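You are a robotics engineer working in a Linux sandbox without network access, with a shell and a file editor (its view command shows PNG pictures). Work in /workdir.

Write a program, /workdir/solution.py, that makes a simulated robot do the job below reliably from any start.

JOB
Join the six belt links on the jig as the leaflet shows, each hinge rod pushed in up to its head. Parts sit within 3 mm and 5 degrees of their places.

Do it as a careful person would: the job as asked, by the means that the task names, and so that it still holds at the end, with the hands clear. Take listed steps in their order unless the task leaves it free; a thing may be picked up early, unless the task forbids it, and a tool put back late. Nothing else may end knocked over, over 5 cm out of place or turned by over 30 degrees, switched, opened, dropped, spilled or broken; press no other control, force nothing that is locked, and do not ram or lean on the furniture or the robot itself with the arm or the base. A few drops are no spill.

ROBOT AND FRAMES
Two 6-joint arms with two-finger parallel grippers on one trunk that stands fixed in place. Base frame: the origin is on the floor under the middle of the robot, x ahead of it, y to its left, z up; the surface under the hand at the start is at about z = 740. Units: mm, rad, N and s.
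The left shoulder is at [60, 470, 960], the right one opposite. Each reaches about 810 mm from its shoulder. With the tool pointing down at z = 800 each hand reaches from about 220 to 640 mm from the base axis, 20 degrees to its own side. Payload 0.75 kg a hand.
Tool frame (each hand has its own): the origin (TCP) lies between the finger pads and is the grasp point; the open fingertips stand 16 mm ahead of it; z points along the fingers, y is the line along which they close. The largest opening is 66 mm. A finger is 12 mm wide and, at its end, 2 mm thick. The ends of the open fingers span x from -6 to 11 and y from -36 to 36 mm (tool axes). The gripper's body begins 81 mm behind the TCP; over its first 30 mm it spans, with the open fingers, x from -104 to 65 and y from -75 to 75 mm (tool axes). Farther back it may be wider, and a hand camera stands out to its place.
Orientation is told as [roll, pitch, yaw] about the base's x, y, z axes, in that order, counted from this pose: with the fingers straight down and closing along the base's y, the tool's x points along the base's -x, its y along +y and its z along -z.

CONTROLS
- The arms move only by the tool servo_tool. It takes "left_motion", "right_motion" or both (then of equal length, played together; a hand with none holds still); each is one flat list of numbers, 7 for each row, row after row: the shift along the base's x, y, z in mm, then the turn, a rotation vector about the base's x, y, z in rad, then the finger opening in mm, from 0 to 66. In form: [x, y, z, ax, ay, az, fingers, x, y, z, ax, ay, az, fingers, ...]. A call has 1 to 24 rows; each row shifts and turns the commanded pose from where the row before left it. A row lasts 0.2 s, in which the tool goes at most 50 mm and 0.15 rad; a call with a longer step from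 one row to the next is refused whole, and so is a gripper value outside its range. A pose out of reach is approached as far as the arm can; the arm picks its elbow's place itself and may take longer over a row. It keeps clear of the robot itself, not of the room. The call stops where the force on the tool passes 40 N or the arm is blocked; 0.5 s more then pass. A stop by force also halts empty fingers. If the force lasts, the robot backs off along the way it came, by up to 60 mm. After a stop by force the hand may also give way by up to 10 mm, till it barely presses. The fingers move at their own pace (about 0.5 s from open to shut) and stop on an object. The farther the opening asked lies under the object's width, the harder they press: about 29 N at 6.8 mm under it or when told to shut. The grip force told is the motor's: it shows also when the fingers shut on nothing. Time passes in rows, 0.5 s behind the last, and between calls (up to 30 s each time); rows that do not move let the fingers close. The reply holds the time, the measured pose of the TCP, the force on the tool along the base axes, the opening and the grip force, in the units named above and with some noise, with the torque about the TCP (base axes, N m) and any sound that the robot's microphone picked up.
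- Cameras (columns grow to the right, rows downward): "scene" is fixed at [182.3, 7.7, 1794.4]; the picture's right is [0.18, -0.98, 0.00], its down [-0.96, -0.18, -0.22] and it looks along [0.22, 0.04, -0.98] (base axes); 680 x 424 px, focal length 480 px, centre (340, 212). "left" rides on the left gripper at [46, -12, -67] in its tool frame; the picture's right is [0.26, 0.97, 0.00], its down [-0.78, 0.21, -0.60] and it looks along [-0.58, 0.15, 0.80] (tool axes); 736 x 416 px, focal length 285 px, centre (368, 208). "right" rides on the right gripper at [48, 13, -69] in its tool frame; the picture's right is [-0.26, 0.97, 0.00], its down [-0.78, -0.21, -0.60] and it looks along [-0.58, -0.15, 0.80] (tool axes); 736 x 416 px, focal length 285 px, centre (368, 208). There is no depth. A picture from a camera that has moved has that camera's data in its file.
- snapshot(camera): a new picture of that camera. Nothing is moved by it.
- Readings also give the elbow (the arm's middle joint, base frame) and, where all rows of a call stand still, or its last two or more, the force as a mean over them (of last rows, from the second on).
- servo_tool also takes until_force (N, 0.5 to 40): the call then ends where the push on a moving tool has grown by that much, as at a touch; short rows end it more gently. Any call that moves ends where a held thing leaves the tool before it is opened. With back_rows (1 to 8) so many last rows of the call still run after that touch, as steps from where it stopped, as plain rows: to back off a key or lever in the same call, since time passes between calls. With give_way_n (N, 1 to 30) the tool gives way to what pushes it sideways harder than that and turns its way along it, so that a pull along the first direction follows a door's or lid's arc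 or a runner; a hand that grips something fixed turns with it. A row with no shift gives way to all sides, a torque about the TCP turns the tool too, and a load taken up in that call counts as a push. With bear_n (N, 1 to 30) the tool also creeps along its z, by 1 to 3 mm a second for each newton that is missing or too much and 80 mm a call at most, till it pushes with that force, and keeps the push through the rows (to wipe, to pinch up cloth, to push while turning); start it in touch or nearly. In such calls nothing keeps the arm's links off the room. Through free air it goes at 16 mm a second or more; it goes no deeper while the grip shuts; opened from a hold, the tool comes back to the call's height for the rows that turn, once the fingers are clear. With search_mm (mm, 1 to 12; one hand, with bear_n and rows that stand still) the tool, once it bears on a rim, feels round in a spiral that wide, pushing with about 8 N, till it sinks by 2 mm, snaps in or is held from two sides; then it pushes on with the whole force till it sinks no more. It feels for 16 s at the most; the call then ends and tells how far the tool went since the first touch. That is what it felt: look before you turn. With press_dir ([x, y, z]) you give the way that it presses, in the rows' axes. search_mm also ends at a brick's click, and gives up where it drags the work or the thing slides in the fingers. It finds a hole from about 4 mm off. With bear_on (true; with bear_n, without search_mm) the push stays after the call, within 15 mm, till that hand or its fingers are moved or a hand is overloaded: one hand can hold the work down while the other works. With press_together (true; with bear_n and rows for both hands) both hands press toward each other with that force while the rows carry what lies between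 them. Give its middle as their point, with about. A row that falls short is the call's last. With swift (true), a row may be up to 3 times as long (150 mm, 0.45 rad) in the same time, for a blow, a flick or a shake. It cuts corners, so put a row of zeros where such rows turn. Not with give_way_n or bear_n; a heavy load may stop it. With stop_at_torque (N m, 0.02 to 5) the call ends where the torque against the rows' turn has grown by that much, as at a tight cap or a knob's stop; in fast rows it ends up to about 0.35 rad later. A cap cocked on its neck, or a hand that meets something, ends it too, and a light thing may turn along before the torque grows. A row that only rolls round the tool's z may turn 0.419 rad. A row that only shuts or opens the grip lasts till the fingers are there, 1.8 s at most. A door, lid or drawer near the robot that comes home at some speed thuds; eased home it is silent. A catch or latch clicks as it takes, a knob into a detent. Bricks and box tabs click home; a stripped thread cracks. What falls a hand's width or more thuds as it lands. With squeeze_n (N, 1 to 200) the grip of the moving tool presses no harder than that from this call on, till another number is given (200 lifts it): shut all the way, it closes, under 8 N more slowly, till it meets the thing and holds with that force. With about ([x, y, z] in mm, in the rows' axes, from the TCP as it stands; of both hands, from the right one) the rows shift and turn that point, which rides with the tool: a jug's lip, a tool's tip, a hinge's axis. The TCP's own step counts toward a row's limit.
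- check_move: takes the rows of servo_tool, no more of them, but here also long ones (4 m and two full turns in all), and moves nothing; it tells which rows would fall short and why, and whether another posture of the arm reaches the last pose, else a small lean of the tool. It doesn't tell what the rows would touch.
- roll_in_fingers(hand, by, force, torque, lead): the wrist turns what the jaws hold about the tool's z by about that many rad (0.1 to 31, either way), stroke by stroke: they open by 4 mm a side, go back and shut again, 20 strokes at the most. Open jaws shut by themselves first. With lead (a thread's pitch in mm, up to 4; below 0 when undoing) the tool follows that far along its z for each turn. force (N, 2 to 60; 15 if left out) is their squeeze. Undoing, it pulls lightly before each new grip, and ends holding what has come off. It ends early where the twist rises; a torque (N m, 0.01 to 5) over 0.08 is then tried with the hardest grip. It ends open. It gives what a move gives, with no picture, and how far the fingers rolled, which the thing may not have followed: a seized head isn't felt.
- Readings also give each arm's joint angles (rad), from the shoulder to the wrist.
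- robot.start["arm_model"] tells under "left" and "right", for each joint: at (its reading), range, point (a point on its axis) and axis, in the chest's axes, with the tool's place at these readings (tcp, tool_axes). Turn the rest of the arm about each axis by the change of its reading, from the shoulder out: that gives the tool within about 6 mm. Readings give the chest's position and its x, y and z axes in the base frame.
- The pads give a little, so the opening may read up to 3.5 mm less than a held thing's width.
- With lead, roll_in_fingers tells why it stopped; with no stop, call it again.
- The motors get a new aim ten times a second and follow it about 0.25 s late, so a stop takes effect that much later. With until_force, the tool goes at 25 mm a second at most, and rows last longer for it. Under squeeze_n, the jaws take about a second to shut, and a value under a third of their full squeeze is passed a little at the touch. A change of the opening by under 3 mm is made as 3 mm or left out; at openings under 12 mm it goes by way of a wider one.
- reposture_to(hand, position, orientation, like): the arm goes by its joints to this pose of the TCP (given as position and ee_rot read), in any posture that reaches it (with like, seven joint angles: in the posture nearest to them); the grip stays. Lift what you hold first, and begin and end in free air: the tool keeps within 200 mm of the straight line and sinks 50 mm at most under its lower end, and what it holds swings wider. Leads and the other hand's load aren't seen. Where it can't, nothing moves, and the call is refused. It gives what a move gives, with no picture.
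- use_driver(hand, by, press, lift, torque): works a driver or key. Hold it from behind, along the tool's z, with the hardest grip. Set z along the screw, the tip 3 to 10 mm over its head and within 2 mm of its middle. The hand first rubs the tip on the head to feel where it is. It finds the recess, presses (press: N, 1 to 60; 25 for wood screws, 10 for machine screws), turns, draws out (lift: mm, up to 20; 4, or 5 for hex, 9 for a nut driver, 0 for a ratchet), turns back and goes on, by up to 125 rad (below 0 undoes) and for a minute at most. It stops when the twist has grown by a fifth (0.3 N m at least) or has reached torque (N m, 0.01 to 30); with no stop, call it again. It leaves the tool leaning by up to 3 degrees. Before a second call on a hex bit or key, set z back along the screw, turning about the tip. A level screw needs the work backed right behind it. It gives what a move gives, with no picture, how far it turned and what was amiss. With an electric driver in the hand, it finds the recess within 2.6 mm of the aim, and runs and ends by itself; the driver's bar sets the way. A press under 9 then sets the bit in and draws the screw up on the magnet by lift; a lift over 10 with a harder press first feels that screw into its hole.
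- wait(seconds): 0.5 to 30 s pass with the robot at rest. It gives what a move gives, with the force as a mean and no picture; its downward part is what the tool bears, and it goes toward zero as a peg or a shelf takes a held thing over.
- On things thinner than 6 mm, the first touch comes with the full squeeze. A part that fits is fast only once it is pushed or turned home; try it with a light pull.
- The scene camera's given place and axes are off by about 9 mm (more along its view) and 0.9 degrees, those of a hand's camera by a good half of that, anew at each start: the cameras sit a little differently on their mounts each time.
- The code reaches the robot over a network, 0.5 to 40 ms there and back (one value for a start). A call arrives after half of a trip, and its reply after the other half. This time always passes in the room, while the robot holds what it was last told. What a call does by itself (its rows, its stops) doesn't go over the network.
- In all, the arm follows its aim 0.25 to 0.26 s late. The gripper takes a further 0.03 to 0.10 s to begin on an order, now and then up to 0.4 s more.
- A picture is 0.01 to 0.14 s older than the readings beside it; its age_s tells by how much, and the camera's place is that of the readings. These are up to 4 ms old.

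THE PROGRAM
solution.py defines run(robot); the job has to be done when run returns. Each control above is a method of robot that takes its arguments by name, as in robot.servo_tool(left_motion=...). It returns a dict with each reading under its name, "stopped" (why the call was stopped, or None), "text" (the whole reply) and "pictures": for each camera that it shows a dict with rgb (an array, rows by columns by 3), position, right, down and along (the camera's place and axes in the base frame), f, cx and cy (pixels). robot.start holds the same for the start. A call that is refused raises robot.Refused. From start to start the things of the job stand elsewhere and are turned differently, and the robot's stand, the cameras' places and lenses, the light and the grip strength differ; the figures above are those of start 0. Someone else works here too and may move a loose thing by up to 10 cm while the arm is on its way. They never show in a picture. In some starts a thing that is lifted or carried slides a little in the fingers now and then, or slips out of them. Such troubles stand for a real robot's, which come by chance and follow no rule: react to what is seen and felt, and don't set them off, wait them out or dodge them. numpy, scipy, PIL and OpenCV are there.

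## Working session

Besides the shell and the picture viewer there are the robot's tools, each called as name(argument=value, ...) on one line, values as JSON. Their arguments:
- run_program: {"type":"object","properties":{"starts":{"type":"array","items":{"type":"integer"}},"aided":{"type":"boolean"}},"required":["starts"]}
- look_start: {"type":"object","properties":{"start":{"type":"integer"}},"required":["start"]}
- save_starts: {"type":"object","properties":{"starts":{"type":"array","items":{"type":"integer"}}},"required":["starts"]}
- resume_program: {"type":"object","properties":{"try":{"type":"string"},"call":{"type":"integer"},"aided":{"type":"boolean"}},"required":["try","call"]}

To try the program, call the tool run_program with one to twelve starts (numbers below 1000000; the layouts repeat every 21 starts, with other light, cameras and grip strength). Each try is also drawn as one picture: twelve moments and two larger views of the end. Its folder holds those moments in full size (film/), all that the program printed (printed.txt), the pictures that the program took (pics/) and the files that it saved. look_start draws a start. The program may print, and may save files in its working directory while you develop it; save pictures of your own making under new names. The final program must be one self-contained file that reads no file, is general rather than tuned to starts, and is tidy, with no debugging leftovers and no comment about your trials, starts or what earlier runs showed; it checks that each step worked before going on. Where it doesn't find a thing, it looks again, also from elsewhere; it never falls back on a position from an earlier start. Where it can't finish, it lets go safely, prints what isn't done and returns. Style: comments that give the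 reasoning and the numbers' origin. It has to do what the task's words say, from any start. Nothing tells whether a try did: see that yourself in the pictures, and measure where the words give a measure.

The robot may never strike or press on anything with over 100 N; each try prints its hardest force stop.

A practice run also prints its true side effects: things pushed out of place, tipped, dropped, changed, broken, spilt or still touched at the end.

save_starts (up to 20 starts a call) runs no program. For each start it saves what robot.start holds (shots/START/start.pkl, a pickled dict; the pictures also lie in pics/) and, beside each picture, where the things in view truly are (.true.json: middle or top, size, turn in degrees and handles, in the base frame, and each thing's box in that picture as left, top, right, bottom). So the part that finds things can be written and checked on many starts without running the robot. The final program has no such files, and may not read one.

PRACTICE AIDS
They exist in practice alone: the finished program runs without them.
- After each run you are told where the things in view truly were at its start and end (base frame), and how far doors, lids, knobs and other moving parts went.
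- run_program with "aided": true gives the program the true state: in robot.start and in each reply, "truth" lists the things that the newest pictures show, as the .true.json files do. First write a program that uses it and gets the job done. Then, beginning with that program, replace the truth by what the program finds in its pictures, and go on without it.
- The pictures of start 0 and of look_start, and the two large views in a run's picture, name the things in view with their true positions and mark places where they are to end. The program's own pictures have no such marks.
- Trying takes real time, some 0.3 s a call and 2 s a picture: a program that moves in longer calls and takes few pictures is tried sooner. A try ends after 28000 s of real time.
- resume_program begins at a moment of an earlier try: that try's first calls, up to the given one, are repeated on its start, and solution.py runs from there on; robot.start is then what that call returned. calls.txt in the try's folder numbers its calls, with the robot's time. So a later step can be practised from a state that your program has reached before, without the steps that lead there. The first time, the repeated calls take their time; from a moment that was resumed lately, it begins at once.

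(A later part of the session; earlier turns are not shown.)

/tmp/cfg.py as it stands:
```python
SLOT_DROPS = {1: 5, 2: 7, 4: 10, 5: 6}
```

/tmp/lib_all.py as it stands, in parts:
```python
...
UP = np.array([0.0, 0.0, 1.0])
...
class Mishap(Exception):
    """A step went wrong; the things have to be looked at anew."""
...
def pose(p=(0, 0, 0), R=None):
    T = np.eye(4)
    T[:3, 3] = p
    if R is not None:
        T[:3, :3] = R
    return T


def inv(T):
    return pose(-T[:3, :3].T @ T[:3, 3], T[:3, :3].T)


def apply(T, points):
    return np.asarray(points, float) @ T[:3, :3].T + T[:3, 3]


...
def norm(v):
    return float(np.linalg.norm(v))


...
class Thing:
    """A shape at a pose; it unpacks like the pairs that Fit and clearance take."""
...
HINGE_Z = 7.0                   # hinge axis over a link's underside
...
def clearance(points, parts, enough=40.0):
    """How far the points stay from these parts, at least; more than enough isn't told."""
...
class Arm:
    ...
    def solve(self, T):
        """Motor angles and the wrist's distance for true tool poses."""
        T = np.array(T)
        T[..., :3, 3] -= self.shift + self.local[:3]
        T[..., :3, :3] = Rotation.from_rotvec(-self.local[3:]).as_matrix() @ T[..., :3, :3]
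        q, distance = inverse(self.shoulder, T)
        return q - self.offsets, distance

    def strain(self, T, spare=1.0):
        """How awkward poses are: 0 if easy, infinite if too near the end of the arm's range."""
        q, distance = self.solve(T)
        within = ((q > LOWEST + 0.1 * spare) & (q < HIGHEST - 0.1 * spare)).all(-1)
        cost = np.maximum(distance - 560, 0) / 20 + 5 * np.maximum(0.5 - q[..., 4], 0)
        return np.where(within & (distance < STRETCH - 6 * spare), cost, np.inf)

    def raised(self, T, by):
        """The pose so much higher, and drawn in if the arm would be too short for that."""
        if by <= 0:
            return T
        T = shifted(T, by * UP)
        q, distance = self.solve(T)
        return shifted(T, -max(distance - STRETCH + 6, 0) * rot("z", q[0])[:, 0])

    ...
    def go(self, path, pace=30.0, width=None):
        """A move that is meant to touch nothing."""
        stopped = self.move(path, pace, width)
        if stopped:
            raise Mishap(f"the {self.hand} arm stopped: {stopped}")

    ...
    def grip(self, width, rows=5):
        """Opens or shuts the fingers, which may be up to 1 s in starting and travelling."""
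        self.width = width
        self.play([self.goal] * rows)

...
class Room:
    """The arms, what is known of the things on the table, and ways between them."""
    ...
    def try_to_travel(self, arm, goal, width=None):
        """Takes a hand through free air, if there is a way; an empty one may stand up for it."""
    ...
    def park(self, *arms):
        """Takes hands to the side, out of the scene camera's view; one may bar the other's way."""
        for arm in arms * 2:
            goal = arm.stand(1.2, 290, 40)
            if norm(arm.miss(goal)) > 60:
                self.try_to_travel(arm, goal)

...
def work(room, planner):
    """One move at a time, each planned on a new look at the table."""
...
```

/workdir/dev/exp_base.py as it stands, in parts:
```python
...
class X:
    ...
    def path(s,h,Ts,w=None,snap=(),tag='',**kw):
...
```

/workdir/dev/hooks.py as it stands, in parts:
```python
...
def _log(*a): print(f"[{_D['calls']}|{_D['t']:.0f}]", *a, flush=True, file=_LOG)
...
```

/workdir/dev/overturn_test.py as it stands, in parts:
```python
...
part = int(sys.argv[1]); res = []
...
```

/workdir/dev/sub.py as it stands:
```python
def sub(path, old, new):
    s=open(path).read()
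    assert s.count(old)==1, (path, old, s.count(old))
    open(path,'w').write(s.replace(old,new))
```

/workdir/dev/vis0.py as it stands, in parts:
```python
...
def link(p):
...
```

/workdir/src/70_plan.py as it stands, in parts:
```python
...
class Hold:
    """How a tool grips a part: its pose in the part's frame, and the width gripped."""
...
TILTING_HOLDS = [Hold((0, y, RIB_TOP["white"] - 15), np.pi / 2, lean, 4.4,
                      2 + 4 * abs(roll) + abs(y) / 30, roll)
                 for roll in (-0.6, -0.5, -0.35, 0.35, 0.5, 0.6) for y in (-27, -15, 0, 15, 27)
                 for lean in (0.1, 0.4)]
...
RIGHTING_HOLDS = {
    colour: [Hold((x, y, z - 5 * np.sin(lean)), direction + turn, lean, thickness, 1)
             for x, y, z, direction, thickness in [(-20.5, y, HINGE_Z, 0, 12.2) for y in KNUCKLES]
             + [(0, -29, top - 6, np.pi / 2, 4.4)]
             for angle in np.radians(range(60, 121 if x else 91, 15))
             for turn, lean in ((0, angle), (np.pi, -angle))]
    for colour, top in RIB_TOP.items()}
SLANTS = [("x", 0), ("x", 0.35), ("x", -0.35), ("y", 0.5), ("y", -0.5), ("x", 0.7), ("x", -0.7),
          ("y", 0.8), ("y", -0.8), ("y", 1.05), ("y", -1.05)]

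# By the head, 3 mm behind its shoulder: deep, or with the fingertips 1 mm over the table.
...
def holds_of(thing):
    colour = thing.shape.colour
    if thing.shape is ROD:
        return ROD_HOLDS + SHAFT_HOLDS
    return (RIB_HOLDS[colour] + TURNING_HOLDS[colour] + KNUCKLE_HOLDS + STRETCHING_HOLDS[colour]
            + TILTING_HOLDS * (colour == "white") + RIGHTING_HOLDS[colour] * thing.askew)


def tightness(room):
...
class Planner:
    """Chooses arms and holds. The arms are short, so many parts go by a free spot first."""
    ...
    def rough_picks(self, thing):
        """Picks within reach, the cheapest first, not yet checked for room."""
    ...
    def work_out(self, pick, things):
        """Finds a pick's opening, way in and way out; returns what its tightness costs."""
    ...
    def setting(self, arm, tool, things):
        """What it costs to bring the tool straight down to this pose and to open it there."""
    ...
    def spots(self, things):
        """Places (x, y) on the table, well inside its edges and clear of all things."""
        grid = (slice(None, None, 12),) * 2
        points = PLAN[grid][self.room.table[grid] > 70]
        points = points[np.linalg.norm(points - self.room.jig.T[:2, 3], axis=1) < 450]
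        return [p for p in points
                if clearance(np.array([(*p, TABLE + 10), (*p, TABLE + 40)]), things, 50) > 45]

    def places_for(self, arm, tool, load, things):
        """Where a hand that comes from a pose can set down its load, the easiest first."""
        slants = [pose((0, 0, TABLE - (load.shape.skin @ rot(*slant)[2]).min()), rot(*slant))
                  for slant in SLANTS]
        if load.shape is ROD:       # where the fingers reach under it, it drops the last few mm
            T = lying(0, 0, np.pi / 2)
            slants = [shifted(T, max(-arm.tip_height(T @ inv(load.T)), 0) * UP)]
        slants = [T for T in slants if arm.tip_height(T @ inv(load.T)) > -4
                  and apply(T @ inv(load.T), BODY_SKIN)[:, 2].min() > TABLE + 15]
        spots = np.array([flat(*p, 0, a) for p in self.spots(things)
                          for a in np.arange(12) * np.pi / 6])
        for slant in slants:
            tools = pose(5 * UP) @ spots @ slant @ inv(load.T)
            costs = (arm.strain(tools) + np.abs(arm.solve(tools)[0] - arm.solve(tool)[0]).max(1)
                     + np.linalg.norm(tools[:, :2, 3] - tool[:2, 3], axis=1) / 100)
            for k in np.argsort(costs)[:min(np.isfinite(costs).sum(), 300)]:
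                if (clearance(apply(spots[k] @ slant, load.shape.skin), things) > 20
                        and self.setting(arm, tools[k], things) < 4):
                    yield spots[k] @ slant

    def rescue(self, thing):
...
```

```bash
cd /workdir; cp -r src my/src_c10b; cat > /tmp/e.py <<'EOF'
import sys; sys.path.insert(0,'dev')
from sub import sub
P='src/70_plan.py'
sub(P,'''SLANTS = [("x", 0), ("x", 0.35), ("x", -0.35), ("y", 0.5), ("y", -0.5), ("x", 0.7), ("x", -0.7),
          ("y", 0.8), ("y", -0.8), ("y", 1.05), ("y", -1.05)]
''','''# Where none of those can be had: by a knuckle from the underside. The link is then only laid
# down again, still on its back (at 2.2 to 2.6 rad), where it can be set upright.
UNDERSIDE_HOLDS = [
    Hold((3 * np.sin(angle) - 27, y, HINGE_Z - 3 * np.cos(angle) - 5 * np.sin(lean)), direction,
         lean, 12.2, 2 + 3 * abs(turn), turn=turn)
    for y in KNUCKLES for angle in np.radians(range(135, 196, 15))
    for direction, lean in ((0, angle), (np.pi, -angle)) for turn in (-0.6, -0.3, 0, 0.3, 0.6)]
SLANTS = [("x", 0), ("x", 0.35), ("x", -0.35), ("y", 0.5), ("y", -0.5), ("x", 0.7), ("x", -0.7),
          ("y", 0.8), ("y", -0.8), ("y", 1.05), ("y", -1.05), ("y", 2.4), ("y", -2.4)]
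''')
sub(P,'''            + TILTING_HOLDS * (colour == "white") + RIGHTING_HOLDS[colour] * thing.askew)
''','''            + TILTING_HOLDS * (colour == "white")
            + (RIGHTING_HOLDS[colour] + UNDERSIDE_HOLDS) * thing.askew)
''')
sub(P,'''                if (clearance(apply(spots[k] @ slant, load.shape.skin), things) > 20
                        and self.setting(arm, tools[k], things) < 4):
                    yield spots[k] @ slant
''','''                part = Thing(load.shape, spots[k] @ slant, askew=True)
                if (clearance(apply(part.T, load.shape.skin), things) > 20
                        and self.setting(arm, tools[k], things) < 4
                        and (slant[2, 2] > 0 or self.can_be_righted(part, things))):
                    yield part.T

    def can_be_righted(self, link, things):
        picks = [pick for pick in self.rough_picks(link)
                 if pick.hold in RIGHTING_HOLDS[link.shape.colour] and pick.cost < 3]
        return sum(self.work_out(pick, things) < 1 for pick in picks[:6]) > 2
''')
EOF
python /tmp/e.py; cp /tmp/o0.txt /tmp/o0a.txt; cp /tmp/o1.txt /tmp/o1a.txt; time (python dev/overturn_test.py 0 8 > /tmp/o0.txt 2>&1 & python dev/overturn_test.py 1 8 > /tmp/o1.txt 2>&1; wait);  tail -n 2 /tmp/o0.txt; tail -n 2 /tmp/o1.txt; head -50 /tmp/o0.txt
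```

```text
side -1 1.0 40
side 1 0.7857142857142857 56
side -1 1.0 54
side 1 0.5 42
236 2 -1 [480. 120. 760.] -159 cost 2.7 ('left', 46) rough 102 1s
236 2 -1 [482. 194. 760.] -125 cost 4.8 ('left', 60) rough 85 1s
236 2 -1 [451. 125. 760.] 87 cost 4.2 ('left', 138) rough 290 3s
236 2 -1 [478.  88. 760.] 53 cost 4.4 ('left', 138) rough 122 1s
236 2 -1 [455.  93. 760.] 108 cost 4.0 ('left', 60) rough 300 2s
236 2 -1 [457. 225. 760.] -136 cost 3.4 ('left', 46) rough 153 1s
236 2 -1 [442. 133. 760.] 71 cost 4.2 ('left', 138) rough 221 2s
236 2 1 [659. -77. 760.] 63 cost inf None rough 0 0s
236 4 -1 [445. 128. 767.] 54 cost 2.6 ('left', 60) rough 113 0s
236 4 -1 [441. -22. 767.] 113 cost 4.2 ('right', 138) rough 284 2s
236 4 -1 [489. -38. 767.] 49 cost 5.1 ('left', 138) rough 104 1s
236 4 -1 [463. -45. 767.] -108 cost 1.9 ('left', 29) rough 80 1s
236 4 -1 [447.  88. 767.] 19 cost 3.3 ('left', 60) rough 232 1s
236 4 1 [659. -68. 767.] 95 cost inf None rough 2 0s
236 4 -1 [469. 166. 767.] 5 cost 2.6 ('left', 46) rough 258 1s
236 4 -1 [462. 160. 767.] -23 cost 2.0 ('left', 29) rough 242 1s
236 5 -1 [464. 148. 760.] 29 cost 4.2 ('left', 138) rough 242 2s
236 5 -1 [496.  86. 760.] 101 cost 5.0 ('left', 138) rough 253 3s
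236 5 -1 [435. -29. 760.] -82 cost 2.4 ('left', 46) rough 96 1s
236 5 -1 [454.  40. 760.] -5 cost 2.4 ('right', 46) rough 275 1s
236 5 -1 [462.  -5. 760.] 1 cost 2.4 ('right', 46) rough 238 1s
236 5 -1 [461.  72. 760.] -15 cost 2.5 ('right', 46) rough 265 1s
236 5 -1 [495.  -5. 760.] -95 cost 2.4 ('left', 46) rough 61 1s
236 5 -1 [438. 102. 760.] 43 cost 4.2 ('left', 138) rough 114 2s
238 2 1 [629.  76. 760.] 168 cost 7.1 ('left', 60) rough 7 0s
238 2 1 [619. -89. 760.] 96 cost 6.9 ('right', 138) rough 122 1s
238 2 1 [ 640. -199.  760.] 10 cost 3.9 ('right', 60) rough 20 0s
238 2 1 [676. -16. 760.] -81 cost inf None rough 0 0s
238 2 1 [649. -47. 760.] -99 cost inf None rough 0 0s
238 2 1 [653.  28. 760.] -102 cost inf None rough 6 0s
238 2 1 [ 618. -109.  760.] 37 cost 6.7 ('right', 60) rough 6 0s
238 2 1 [676. -60. 760.] 16 cost inf None rough 0 0s
238 4 1 [ 647. -205.  767.] 50 cost 5.1 ('right', 138) rough 59 1s
238 4 -1 [ 441. -144.  767.] 148 cost 3.0 ('right', 60) rough 184 1s
238 4 1 [ 675. -143.  767.] 157 cost 5.1 ('right', 138) rough 71 1s
238 4 1 [656. -25. 767.] -93 cost inf None rough 0 0s
238 4 -1 [409.  30. 767.] 8 cost 1.9 ('right', 29) rough 266 1s
238 4 1 [681. -17. 767.] 22 cost inf None rough 0 0s
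238 4 -1 [397. -70. 767.] -20 cost 2.3 ('right', 29) rough 245 1s
238 4 1 [ 659. -212.  767.] 22 cost 5.7 ('right', 60) rough 8 0s
238 5 1 [ 674. -207.  760.] 11 cost 5.7 ('right', 60) rough 8 0s
238 5 1 [636. -12. 760.] 162 cost inf None rough 4 0s
238 5 -1 [ 409. -163.  760.] 17 cost 2.6 ('right', 60) rough 258 1s
238 5 1 [ 665. -224.  760.] 19 cost 5.5 ('right', 60) rough 12 0s
238 5 -1 [408.  20. 760.] -173 cost 2.6 ('left', 46) rough 330 1s
238 5 1 [ 639. -150.  760.] 59 cost 7.2 ('right', 138) rough 43 0s
238 5 1 [646.   3. 760.] 119 cost inf None rough 0 0s
238 5 1 [645. -28. 760.] 128 cost inf None rough 17 0s
240 2 1 [577.  44. 760.] 50 cost 6.7 ('left', 138) rough 89 1s
240 2 -1 [371. 104. 760.] 148 cost 3.8 ('left', 138) rough 371 2s
real	1m50.609s
user	3m22.956s
sys	0m0.180s
```

```bash
cd /workdir; cat > /tmp/e.py <<'EOF'
import sys; sys.path.insert(0,'dev')
from sub import sub
P='src/70_plan.py'
sub(P,'''                          for a in np.arange(12) * np.pi / 6])
        for slant in slants:
            tools = pose(5 * UP) @ spots @ slant @ inv(load.T)
            costs = (arm.strain(tools) + np.abs(arm.solve(tools)[0] - arm.solve(tool)[0]).max(1)
                     + np.linalg.norm(tools[:, :2, 3] - tool[:2, 3], axis=1) / 100)
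''','''                          for a in np.arange(12) * np.pi / 6])
        behind_jig = (inv(self.room.jig.T) @ spots)[:, 1, 3] > 0    # the belt will be in the way
        for slant in slants:
            tools = pose(5 * UP) @ spots @ slant @ inv(load.T)
            costs = (arm.strain(tools) + np.abs(arm.solve(tools)[0] - arm.solve(tool)[0]).max(1)
                     + np.linalg.norm(tools[:, :2, 3] - tool[:2, 3], axis=1) / 100 + 2 * behind_jig)
''')
EOF
python /tmp/e.py; awk 'length>100' src/*
cat > dev/edge_drops.py <<'EOF'


# ================= development: let links fall on the plate's edge, and take them from the underside
_SD = dict(done=set(), under=False)
_lower0 = lower_into_slot
def lower_into_slot(room, arm, seat):
    k = len(room.belt)
    if k in EDGE_DROPS and k not in _SD['done']:
        _SD['done'].add(k)
        for y in (EDGE_DROPS[k], -abs(EDGE_DROPS[k])):
            tool = seat @ pose((0, y, 45)) @ inv(arm.load.T)
            if room.try_to_travel(arm, tool): break
        arm.grip(16); arm.go([arm.raised(tool, 20)], pace=8); arm.grip(0)
        _log('DROPPED at edge', k, y, 'opening', arm.opening); _SD['under'] = True
        raise Mishap('the held thing left the tool')
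    return _lower0(room, arm, seat)
_rp0 = Planner.rough_picks
def _rp(s, thing):
    picks = _rp0(s, thing)
    if _SD['under'] and thing in s.room.loose and thing.T[2, 2] < -0.3:
        return [p for p in picks if p.hold in UNDERSIDE_HOLDS] or picks
    return picks
Planner.rough_picks = _rp
_take1 = take
def take(room, p):
    _log('   HOLD', 'underside' if p.hold in UNDERSIDE_HOLDS else 'other', 'square', p.hold.square, 'tilt', round(np.degrees(np.arccos(p.thing.T[2, 2]))))
    _SD['under'] = False
    return _take1(room, p)
class _Enough(Exception): pass
def move_a_rod(room, planner): raise _Enough
def dev_run(robot):
    room = Room(robot); planner = Planner(room)
    try: work(room, planner)
    except _Enough: room.park(*room.arms)
    print('belt', len(room.belt))
EOF
echo "EDGE_DROPS = {1: 50, 2: -50, 3: 48, 5: -52}" > /tmp/cfg.py; dev/build.sh dev/edge_drops.py /tmp/cfg.py
```

```text
built
```

run_program(starts=[244,245,246,247,248,249,250,251])

```text
start 244: the program crashed; ended at 392 s after 163 calls; force stops 0; side effects: none; picture: runs/039_start244/film.png
truly, at the start (base frame, mm): blue belt link middle [263.0, 167.0, 754.0], turned -173.0 degrees; white flight link middle [541.0, 228.0, 765.0], turned 157.0 degrees; blue belt link middle [322.0, 338.0, 754.0], turned 21.0 degrees; yellow marker link middle [414.0, 213.0, 754.0], turned 57.0 degrees; white flight link middle [400.0, 48.0, 765.0], turned 146.0 degrees; blue belt link middle [560.0, 391.0, 754.0], turned -91.0 degrees; hinge rod middle [377.0, -179.0, 769.0], turned -98.0 degrees; hinge rod middle [372.0, -219.0, 769.0], turned -98.0 degrees; hinge rod middle [366.0, -259.0, 769.0], turned -98.0 degrees; hinge rod middle [361.0, -298.0, 769.0], turned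 -98.0 degrees; hinge rod middle [355.0, -338.0, 769.0], turned -98.0 degrees; notched rod rest middle [376.0, -260.0, 755.0], turned -98.0 degrees
truly, at the end (base frame, mm): blue belt link middle [480.0, 85.0, 799.0], turned 90.0 degrees; white flight link middle [593.0, 75.0, 765.0], turned 23.0 degrees; blue belt link middle [322.0, 338.0, 754.0], turned 21.0 degrees; yellow marker link middle [414.0, 213.0, 754.0], turned 57.0 degrees; white flight link middle [400.0, 48.0, 765.0], turned 146.0 degrees; blue belt link middle [560.0, 391.0, 754.0], turned -91.0 degrees; hinge rod middle [377.0, -179.0, 769.0], turned -98.0 degrees; hinge rod middle [372.0, -219.0, 769.0], turned -98.0 degrees; hinge rod middle [366.0, -259.0, 769.0], turned -98.0 degrees; hinge rod middle [361.0, -298.0, 769.0], turned -98.0 degrees; hinge rod middle [355.0, -338.0, 769.0], turned -98.0 degrees
Trying again: the held thing left the tool
solution.py:2598: RuntimeWarning: invalid value encountered in arccos
  _log('   HOLD', 'underside' if p.hold in UNDERSIDE_HOLDS else 'other', 'square', p.hold.square, 'tilt', round(np.degrees(np.arccos(p.thing.T[2, 2]))))
Traceback (most recent call last):
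  File "solution.py", line 2571, in run
    try: globals().get('dev_run', _run0)(r)
         ~~~~~~~~~~~~~~~~~~~~~~~~~~~~~~~^^^
  File "solution.py", line 2605, in dev_run
    try: work(room, planner)
         ~~~~^^^^^^^^^^^^^^^
  File "solution.py", line 2421, in work
    (move_a_link if len(room.belt) < len(BELT) else move_a_rod)(room, planner)
    ~~~~~~~~~~~~~~~~~~~~~~~~~~~~~~~~~~~~~~~~~~~~~~~~~~~~~~~~~~~^^^^^^^^^^^^^^^
  File "solution.py", line 2102, in move_a_link
    take(room, pick)
    ~~~~^^^^^^^^^^^^
  File "solution.py", line 2598, in take
    _log('   HOLD', 'underside' if p.hold in UNDERSIDE_HOLDS else 'other', 'square', p.hold.square, 'tilt', round(np.degrees(np.arccos(p.thing.T[2, 2]))))
                                                                                                            ~~~~~^^^^^^^^^^^^^^^^^^^^^^^^^^^^^^^^^^^^^^^^
ValueError: cannot convert float NaN to integer

start 245: the program ran to its end; ended at 1537 s after 567 calls; force stops 0; side effects: none; picture: runs/039_start245/film.png
truly, at the start (base frame, mm): blue belt link middle [299.0, 583.0, 754.0], turned 125.0 degrees; white flight link middle [311.0, 368.0, 765.0], turned 93.0 degrees; blue belt link middle [419.0, 507.0, 754.0], turned 69.0 degrees; yellow marker link middle [531.0, 305.0, 754.0], turned 160.0 degrees; white flight link middle [373.0, 132.0, 765.0], turned 2.0 degrees; blue belt link middle [677.0, 542.0, 754.0], turned -142.0 degrees; hinge rod middle [492.0, -147.0, 769.0], turned -101.0 degrees; hinge rod middle [484.0, -187.0, 769.0], turned -101.0 degrees; hinge rod middle [476.0, -226.0, 769.0], turned -101.0 degrees; hinge rod middle [469.0, -265.0, 769.0], turned -101.0 degrees; hinge rod middle [461.0, -305.0, 769.0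], turned -101.0 degrees; notched rod rest middle [486.0, -228.0, 755.0], turned -101.0 degrees
truly, at the end (base frame, mm): blue belt link middle [299.0, 583.0, 754.0], turned 125.0 degrees; white flight link middle [311.0, 368.0, 765.0], turned 93.0 degrees; blue belt link middle [480.0, 185.0, 799.0], turned -90.0 degrees; yellow marker link middle [593.0, 30.0, 754.0], turned -90.0 degrees; white flight link middle [480.0, 135.0, 810.0], turned -91.0 degrees; blue belt link middle [480.0, 85.0, 799.0], turned -91.0 degrees; hinge rod middle [492.0, -147.0, 769.0], turned -101.0 degrees; hinge rod middle [484.0, -187.0, 769.0], turned -101.0 degrees; hinge rod middle [476.0, -226.0, 769.0], turned -101.0 degrees; hinge rod middle [469.0, -265.0, 769.0], turned -101.0 degrees; hinge rod middle [461.0, -305.0, 769.0], turned -101.0 degrees
Trying again: the part isn't where it was
Trying again: the held thing left the tool
Trying again: the part isn't where it was
Trying again: the held thing left the tool
Trying again: the held thing left the tool
Trying again: no yellow link is to be had
Trying again: no yellow link is to be had
Trying again: no yellow link is to be had
Trying again: no yellow link is to be had
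Trying again: no yellow link is to be had
Trying again: no yellow link is to be had
Trying again: no yellow link is to be had
Trying again: no yellow link is to be had
Trying again: no yellow link is to be had
belt 3

start 246: the program ran to its end; ended at 1340 s after 546 calls; force stops 0; side effects: none; picture: runs/039_start246/film.png
truly, at the start (base frame, mm): blue belt link middle [380.0, 240.0, 754.0], turned 114.0 degrees; white flight link middle [393.0, 102.0, 765.0], turned -27.0 degrees; blue belt link middle [581.0, 346.0, 754.0], turned 113.0 degrees; yellow marker link middle [353.0, 445.0, 754.0], turned 0.0 degrees; white flight link middle [332.0, 342.0, 765.0], turned -97.0 degrees; blue belt link middle [545.0, 520.0, 754.0], turned -137.0 degrees; hinge rod middle [468.0, -175.0, 769.0], turned -84.0 degrees; hinge rod middle [472.0, -215.0, 769.0], turned -84.0 degrees; hinge rod middle [477.0, -254.0, 769.0], turned -84.0 degrees; hinge rod middle [481.0, -294.0, 769.0], turned -84.0 degrees; hinge rod middle [486.0, -334.0, 769.0], turned -84.0 degrees; notched rod rest middle [486.0, -253.0, 755.0], turned -84.0 degrees; leaflet middle [793.0, 13.0, 873.0], turned -89.0 degrees
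truly, at the end (base frame, mm): blue belt link middle [530.0, 135.0, 799.0], turned 90.0 degrees; white flight link middle [628.0, 45.0, 765.0], turned -26.0 degrees; blue belt link middle [530.0, 35.0, 799.0], turned 90.0 degrees; yellow marker link middle [530.0, -15.0, 799.0], turned 90.0 degrees; white flight link middle [530.0, 85.0, 810.0], turned 90.0 degrees; blue belt link middle [545.0, 520.0, 754.0], turned -137.0 degrees; hinge rod middle [468.0, -175.0, 769.0], turned -84.0 degrees; hinge rod middle [472.0, -215.0, 769.0], turned -84.0 degrees; hinge rod middle [477.0, -254.0, 769.0], turned -84.0 degrees; hinge rod middle [481.0, -294.0, 769.0], turned -84.0 degrees; hinge rod middle [486.0, -334.0, 769.0], turned -84.0 degrees
Trying again: the left arm stopped: stopped in row 4 (left hand): the held thing left the tool; the commanded pose is now the measured one
Trying again: the held thing left the tool
Trying again: the part isn't where it was
Trying again: the left arm stopped: stopped in row 1 (left hand): the held thing left the tool; the commanded pose is now the measured one
Trying again: the held thing left the tool
Trying again: the part isn't where it was
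Trying again: the left arm stopped: stopped in row 5 (left hand): the held thing left the tool; the commanded pose is now the measured one
Trying again: the held thing left the tool
Trying again: no white link is to be had
Trying again: no white link is to be had
Trying again: no white link is to be had
Trying again: no white link is to be had
Trying again: no white link is to be had
Trying again: no white link is to be had
Trying again: no white link is to be had
Trying again: no white link is to be had
Trying again: no white link is to be had
Trying again: no white link is to be had
belt 4

start 247: the program ran to its end; ended at 1425 s after 585 calls; force stops 0; side effects: none; picture: runs/039_start247/film.png
truly, at the start (base frame, mm): blue belt link middle [449.0, 34.0, 754.0], turned 2.0 degrees; white flight link middle [613.0, 51.0, 765.0], turned 140.0 degrees; blue belt link middle [628.0, 176.0, 754.0], turned -30.0 degrees; yellow marker link middle [336.0, 397.0, 754.0], turned -166.0 degrees; white flight link middle [389.0, -76.0, 765.0], turned 166.0 degrees; blue belt link middle [646.0, 288.0, 754.0], turned -94.0 degrees; hinge rod middle [330.0, -174.0, 769.0], turned -95.0 degrees; hinge rod middle [326.0, -214.0, 769.0], turned -95.0 degrees; hinge rod middle [323.0, -254.0, 769.0], turned -95.0 degrees; hinge rod middle [319.0, -294.0, 769.0], turned -95.0 degrees; hinge rod middle [315.0, -334.0, 769.0], turned -95.0 degrees; notched rod rest middle [332.0, -255.0, 755.0], turned -95.0 degrees
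truly, at the end (base frame, mm): blue belt link middle [530.0, 86.0, 799.0], turned 90.0 degrees; white flight link middle [530.0, 36.0, 810.0], turned -90.0 degrees; blue belt link middle [530.0, -15.0, 799.0], turned 90.0 degrees; yellow marker link middle [530.0, -65.0, 799.0], turned -90.0 degrees; white flight link middle [654.0, 62.0, 757.0], turned -77.0 degrees; blue belt link middle [646.0, 288.0, 754.0], turned -94.0 degrees; hinge rod middle [330.0, -174.0, 769.0], turned -95.0 degrees; hinge rod middle [326.0, -214.0, 769.0], turned -95.0 degrees; hinge rod middle [323.0, -254.0, 769.0], turned -95.0 degrees; hinge rod middle [319.0, -294.0, 769.0], turned -95.0 degrees; hinge rod middle [315.0, -334.0, 769.0], turned -95.0 degrees
Trying again: the part isn't where it was
Trying again: the held thing left the tool
Trying again: the held thing left the tool
Trying again: the part isn't where it was
Trying again: the held thing left the tool
Trying again: the part isn't where it was
Trying again: no white link is to be had
Trying again: no white link is to be had
Trying again: no white link is to be had
Trying again: no white link is to be had
Trying again: no white link is to be had
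Trying again: no white link is to be had
Trying again: no white link is to be had
Trying again: no white link is to be had
Trying again: no white link is to be had
Trying again: no white link is to be had
belt 4

start 248: the program crashed; ended at 788 s after 333 calls; force stops 0; side effects: none; picture: runs/039_start248/film.png
truly, at the start (base frame, mm): blue belt link middle [363.0, 266.0, 754.0], turned 37.0 degrees; white flight link middle [478.0, 466.0, 765.0], turned -43.0 degrees; blue belt link middle [580.0, 323.0, 754.0], turned 94.0 degrees; yellow marker link middle [443.0, 601.0, 754.0], turned 90.0 degrees; white flight link middle [570.0, 211.0, 765.0], turned -175.0 degrees; blue belt link middle [601.0, 514.0, 754.0], turned -77.0 degrees; hinge rod middle [470.0, -156.0, 769.0], turned -86.0 degrees; hinge rod middle [473.0, -196.0, 769.0], turned -86.0 degrees; hinge rod middle [475.0, -236.0, 769.0], turned -86.0 degrees; hinge rod middle [478.0, -276.0, 769.0], turned -86.0 degrees; hinge rod middle [481.0, -316.0, 769.0], turned -86.0 degrees; notched rod rest middle [485.0, -235.0, 755.0], turned -86.0 degrees
truly, at the end (base frame, mm): blue belt link middle [480.0, 135.0, 799.0], turned 90.0 degrees; white flight link middle [480.0, 185.0, 810.0], turned 90.0 degrees; blue belt link middle [480.0, 235.0, 799.0], turned 90.0 degrees; yellow marker link middle [588.0, 79.0, 754.0], turned -107.0 degrees; white flight link middle [577.0, 164.0, 765.0], turned -27.0 degrees; blue belt link middle [601.0, 514.0, 754.0], turned -77.0 degrees; hinge rod middle [470.0, -156.0, 769.0], turned -86.0 degrees; hinge rod middle [473.0, -196.0, 769.0], turned -86.0 degrees; hinge rod middle [475.0, -236.0, 769.0], turned -86.0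 degrees; hinge rod middle [478.0, -276.0, 769.0], turned -86.0 degrees; hinge rod middle [481.0, -316.0, 769.0], turned -86.0 degrees
Trying again: the held thing left the tool
Trying again: the held thing left the tool
Trying again: the held thing left the tool
solution.py:2598: RuntimeWarning: invalid value encountered in arccos
  _log('   HOLD', 'underside' if p.hold in UNDERSIDE_HOLDS else 'other', 'square', p.hold.square, 'tilt', round(np.degrees(np.arccos(p.thing.T[2, 2]))))
Traceback (most recent call last):
  File "solution.py", line 2571, in run
    try: globals().get('dev_run', _run0)(r)
         ~~~~~~~~~~~~~~~~~~~~~~~~~~~~~~~^^^
  File "solution.py", line 2605, in dev_run
    try: work(room, planner)
         ~~~~^^^^^^^^^^^^^^^
  File "solution.py", line 2421, in work
    (move_a_link if len(room.belt) < len(BELT) else move_a_rod)(room, planner)
    ~~~~~~~~~~~~~~~~~~~~~~~~~~~~~~~~~~~~~~~~~~~~~~~~~~~~~~~~~~~^^^^^^^^^^^^^^^
  File "solution.py", line 2102, in move_a_link
    take(room, pick)
    ~~~~^^^^^^^^^^^^
  File "solution.py", line 2598, in take
    _log('   HOLD', 'underside' if p.hold in UNDERSIDE_HOLDS else 'other', 'square', p.hold.square, 'tilt', round(np.degrees(np.arccos(p.thing.T[2, 2]))))
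                                                                                                            ~~~~~^^^^^^^^^^^^^^^^^^^^^^^^^^^^^^^^^^^^^^^^
ValueError: cannot convert float NaN to integer

start 249: the program ran to its end; ended at 1025 s after 441 calls; force stops 0; side effects: none; picture: runs/039_start249/film.png
truly, at the start (base frame, mm): blue belt link middle [448.0, -27.0, 754.0], turned 43.0 degrees; white flight link middle [571.0, 304.0, 765.0], turned 173.0 degrees; blue belt link middle [348.0, 147.0, 754.0], turned 23.0 degrees; yellow marker link middle [378.0, 454.0, 754.0], turned 166.0 degrees; white flight link middle [633.0, 163.0, 765.0], turned 80.0 degrees; blue belt link middle [732.0, 363.0, 754.0], turned 92.0 degrees; hinge rod middle [584.0, -187.0, 769.0], turned -93.0 degrees; hinge rod middle [582.0, -227.0, 769.0], turned -93.0 degrees; hinge rod middle [579.0, -267.0, 769.0], turned -93.0 degrees; hinge rod middle [577.0, -307.0, 769.0], turned -93.0 degrees; hinge rod middle [574.0, -347.0, 769.0], turned -93.0 degrees; notched rod rest middle [589.0, -267.0, 755.0], turned -93.0 degrees
truly, at the end (base frame, mm): blue belt link middle [530.0, 35.0, 799.0], turned -91.0 degrees; white flight link middle [530.0, 85.0, 810.0], turned 89.0 degrees; blue belt link middle [530.0, 135.0, 799.0], turned -90.0 degrees; yellow marker link middle [530.0, -15.0, 799.0], turned -90.0 degrees; white flight link middle [632.0, -6.0, 765.0], turned -136.0 degrees; blue belt link middle [732.0, 363.0, 754.0], turned 92.0 degrees; hinge rod middle [584.0, -187.0, 769.0], turned -93.0 degrees; hinge rod middle [582.0, -227.0, 769.0], turned -93.0 degrees; hinge rod middle [579.0, -267.0, 769.0], turned -93.0 degrees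; hinge rod middle [577.0, -307.0, 769.0], turned -93.0 degrees; hinge rod middle [574.0, -347.0, 769.0], turned -93.0 degrees
Trying again: the held thing left the tool
Trying again: the held thing left the tool
Trying again: the held thing left the tool
Trying again: the right arm can't reach
Trying again: no white link is to be had
Trying again: no white link is to be had
Trying again: no white link is to be had
Trying again: no white link is to be had
Trying again: no white link is to be had
Trying again: no white link is to be had
Trying again: no white link is to be had
Trying again: no white link is to be had
Trying again: no white link is to be had
Trying again: no white link is to be had
belt 4

start 250: the program ran to its end; ended at 2561 s after 924 calls; force stops 0; side effects: none; picture: runs/039_start250/film.png
truly, at the start (base frame, mm): blue belt link middle [370.0, 213.0, 754.0], turned -175.0 degrees; white flight link middle [434.0, 356.0, 765.0], turned 112.0 degrees; blue belt link middle [333.0, 25.0, 754.0], turned -8.0 degrees; yellow marker link middle [330.0, 523.0, 754.0], turned -119.0 degrees; white flight link middle [617.0, 268.0, 765.0], turned 175.0 degrees; blue belt link middle [646.0, 367.0, 754.0], turned 99.0 degrees; hinge rod middle [402.0, -306.0, 769.0], turned -53.0 degrees; hinge rod middle [427.0, -338.0, 769.0], turned -53.0 degrees; hinge rod middle [451.0, -370.0, 769.0], turned -53.0 degrees; hinge rod middle [475.0, -402.0, 769.0], turned -53.0 degrees; hinge rod middle [499.0, -433.0, 769.0], turned -53.0 degrees; notched rod rest middle [458.0, -364.0, 755.0], turned -53.0 degrees
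truly, at the end (base frame, mm): blue belt link middle [480.0, 135.0, 799.0], turned 90.0 degrees; white flight link middle [634.0, 44.0, 757.0], turned -125.0 degrees; blue belt link middle [480.0, 35.0, 799.0], turned -90.0 degrees; yellow marker link middle [573.0, -25.0, 754.0], turned 82.0 degrees; white flight link middle [480.0, 85.0, 810.0], turned -90.0 degrees; blue belt link middle [646.0, 367.0, 754.0], turned 99.0 degrees; hinge rod middle [402.0, -306.0, 769.0], turned -53.0 degrees; hinge rod middle [427.0, -338.0, 769.0], turned -53.0 degrees; hinge rod middle [451.0, -370.0, 769.0], turned -53.0 degrees; hinge rod middle [475.0, -402.0, 769.0], turned -53.0 degrees; hinge rod middle [499.0, -433.0, 769.0], turned -53.0 degrees
Trying again: the held thing left the tool
Trying again: the fingers have missed the part
Trying again: the fingers have missed the part
Trying again: the left arm stopped: stopped in row 7 (left hand): the held thing left the tool; the commanded pose is now the measured one
Trying again: the fingers have missed the part
Trying again: the held thing left the tool
Trying again: the part isn't where it was
Trying again: the held thing left the tool
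Trying again: the fingers have missed the part
Trying again: no yellow link is to be had
Trying again: no yellow link is to be had
Trying again: no yellow link is to be had
Trying again: no yellow link is to be had
Trying again: no yellow link is to be had
Trying again: no yellow link is to be had
Trying again: no yellow link is to be had
Trying again: no yellow link is to be had
belt 3

start 251: the program ran to its end; ended at 2477 s after 921 calls; force stops 0; side effects: none; picture: runs/039_start251/film.png
truly, at the start (base frame, mm): blue belt link middle [337.0, 311.0, 754.0], turned 89.0 degrees; white flight link middle [417.0, 96.0, 765.0], turned 74.0 degrees; blue belt link middle [514.0, 396.0, 754.0], turned -158.0 degrees; yellow marker link middle [361.0, 474.0, 754.0], turned -20.0 degrees; white flight link middle [442.0, 210.0, 765.0], turned -154.0 degrees; blue belt link middle [715.0, 217.0, 754.0], turned 86.0 degrees; hinge rod middle [398.0, -235.0, 769.0], turned -110.0 degrees; hinge rod middle [385.0, -273.0, 769.0], turned -110.0 degrees; hinge rod middle [371.0, -311.0, 769.0], turned -110.0 degrees; hinge rod middle [357.0, -348.0, 769.0], turned -110.0 degrees; hinge rod middle [343.0, -386.0, 769.0], turned -110.0 degrees; notched rod rest middle [380.0, -314.0, 755.0], turned -110.0 degrees
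truly, at the end (base frame, mm): blue belt link middle [530.0, 135.0, 799.0], turned -90.0 degrees; white flight link middle [530.0, -65.0, 810.0], turned 89.0 degrees; blue belt link middle [530.0, 35.0, 799.0], turned 90.0 degrees; yellow marker link middle [530.0, -15.0, 799.0], turned 90.0 degrees; white flight link middle [530.0, 85.0, 810.0], turned 90.0 degrees; blue belt link middle [530.0, -115.0, 799.0], turned 90.0 degrees; hinge rod middle [398.0, -235.0, 769.0], turned -110.0 degrees; hinge rod middle [385.0, -273.0, 769.0], turned -110.0 degrees; hinge rod middle [371.0, -311.0, 769.0], turned -110.0 degrees; hinge rod middle [357.0, -348.0, 769.0], turned -110.0 degrees; hinge rod middle [343.0, -386.0, 769.0], turned -110.0 degrees
Trying again: the part isn't where it was
Trying again: the held thing left the tool
Trying again: a fallen link lies in the way
Trying again: a fallen link lies in the way
Trying again: a fallen link lies in the way
Trying again: the held thing left the tool
Trying again: the part isn't where it was
Trying again: the held thing left the tool
Trying again: the part isn't where it was
Trying again: the held thing left the tool
belt 6
```

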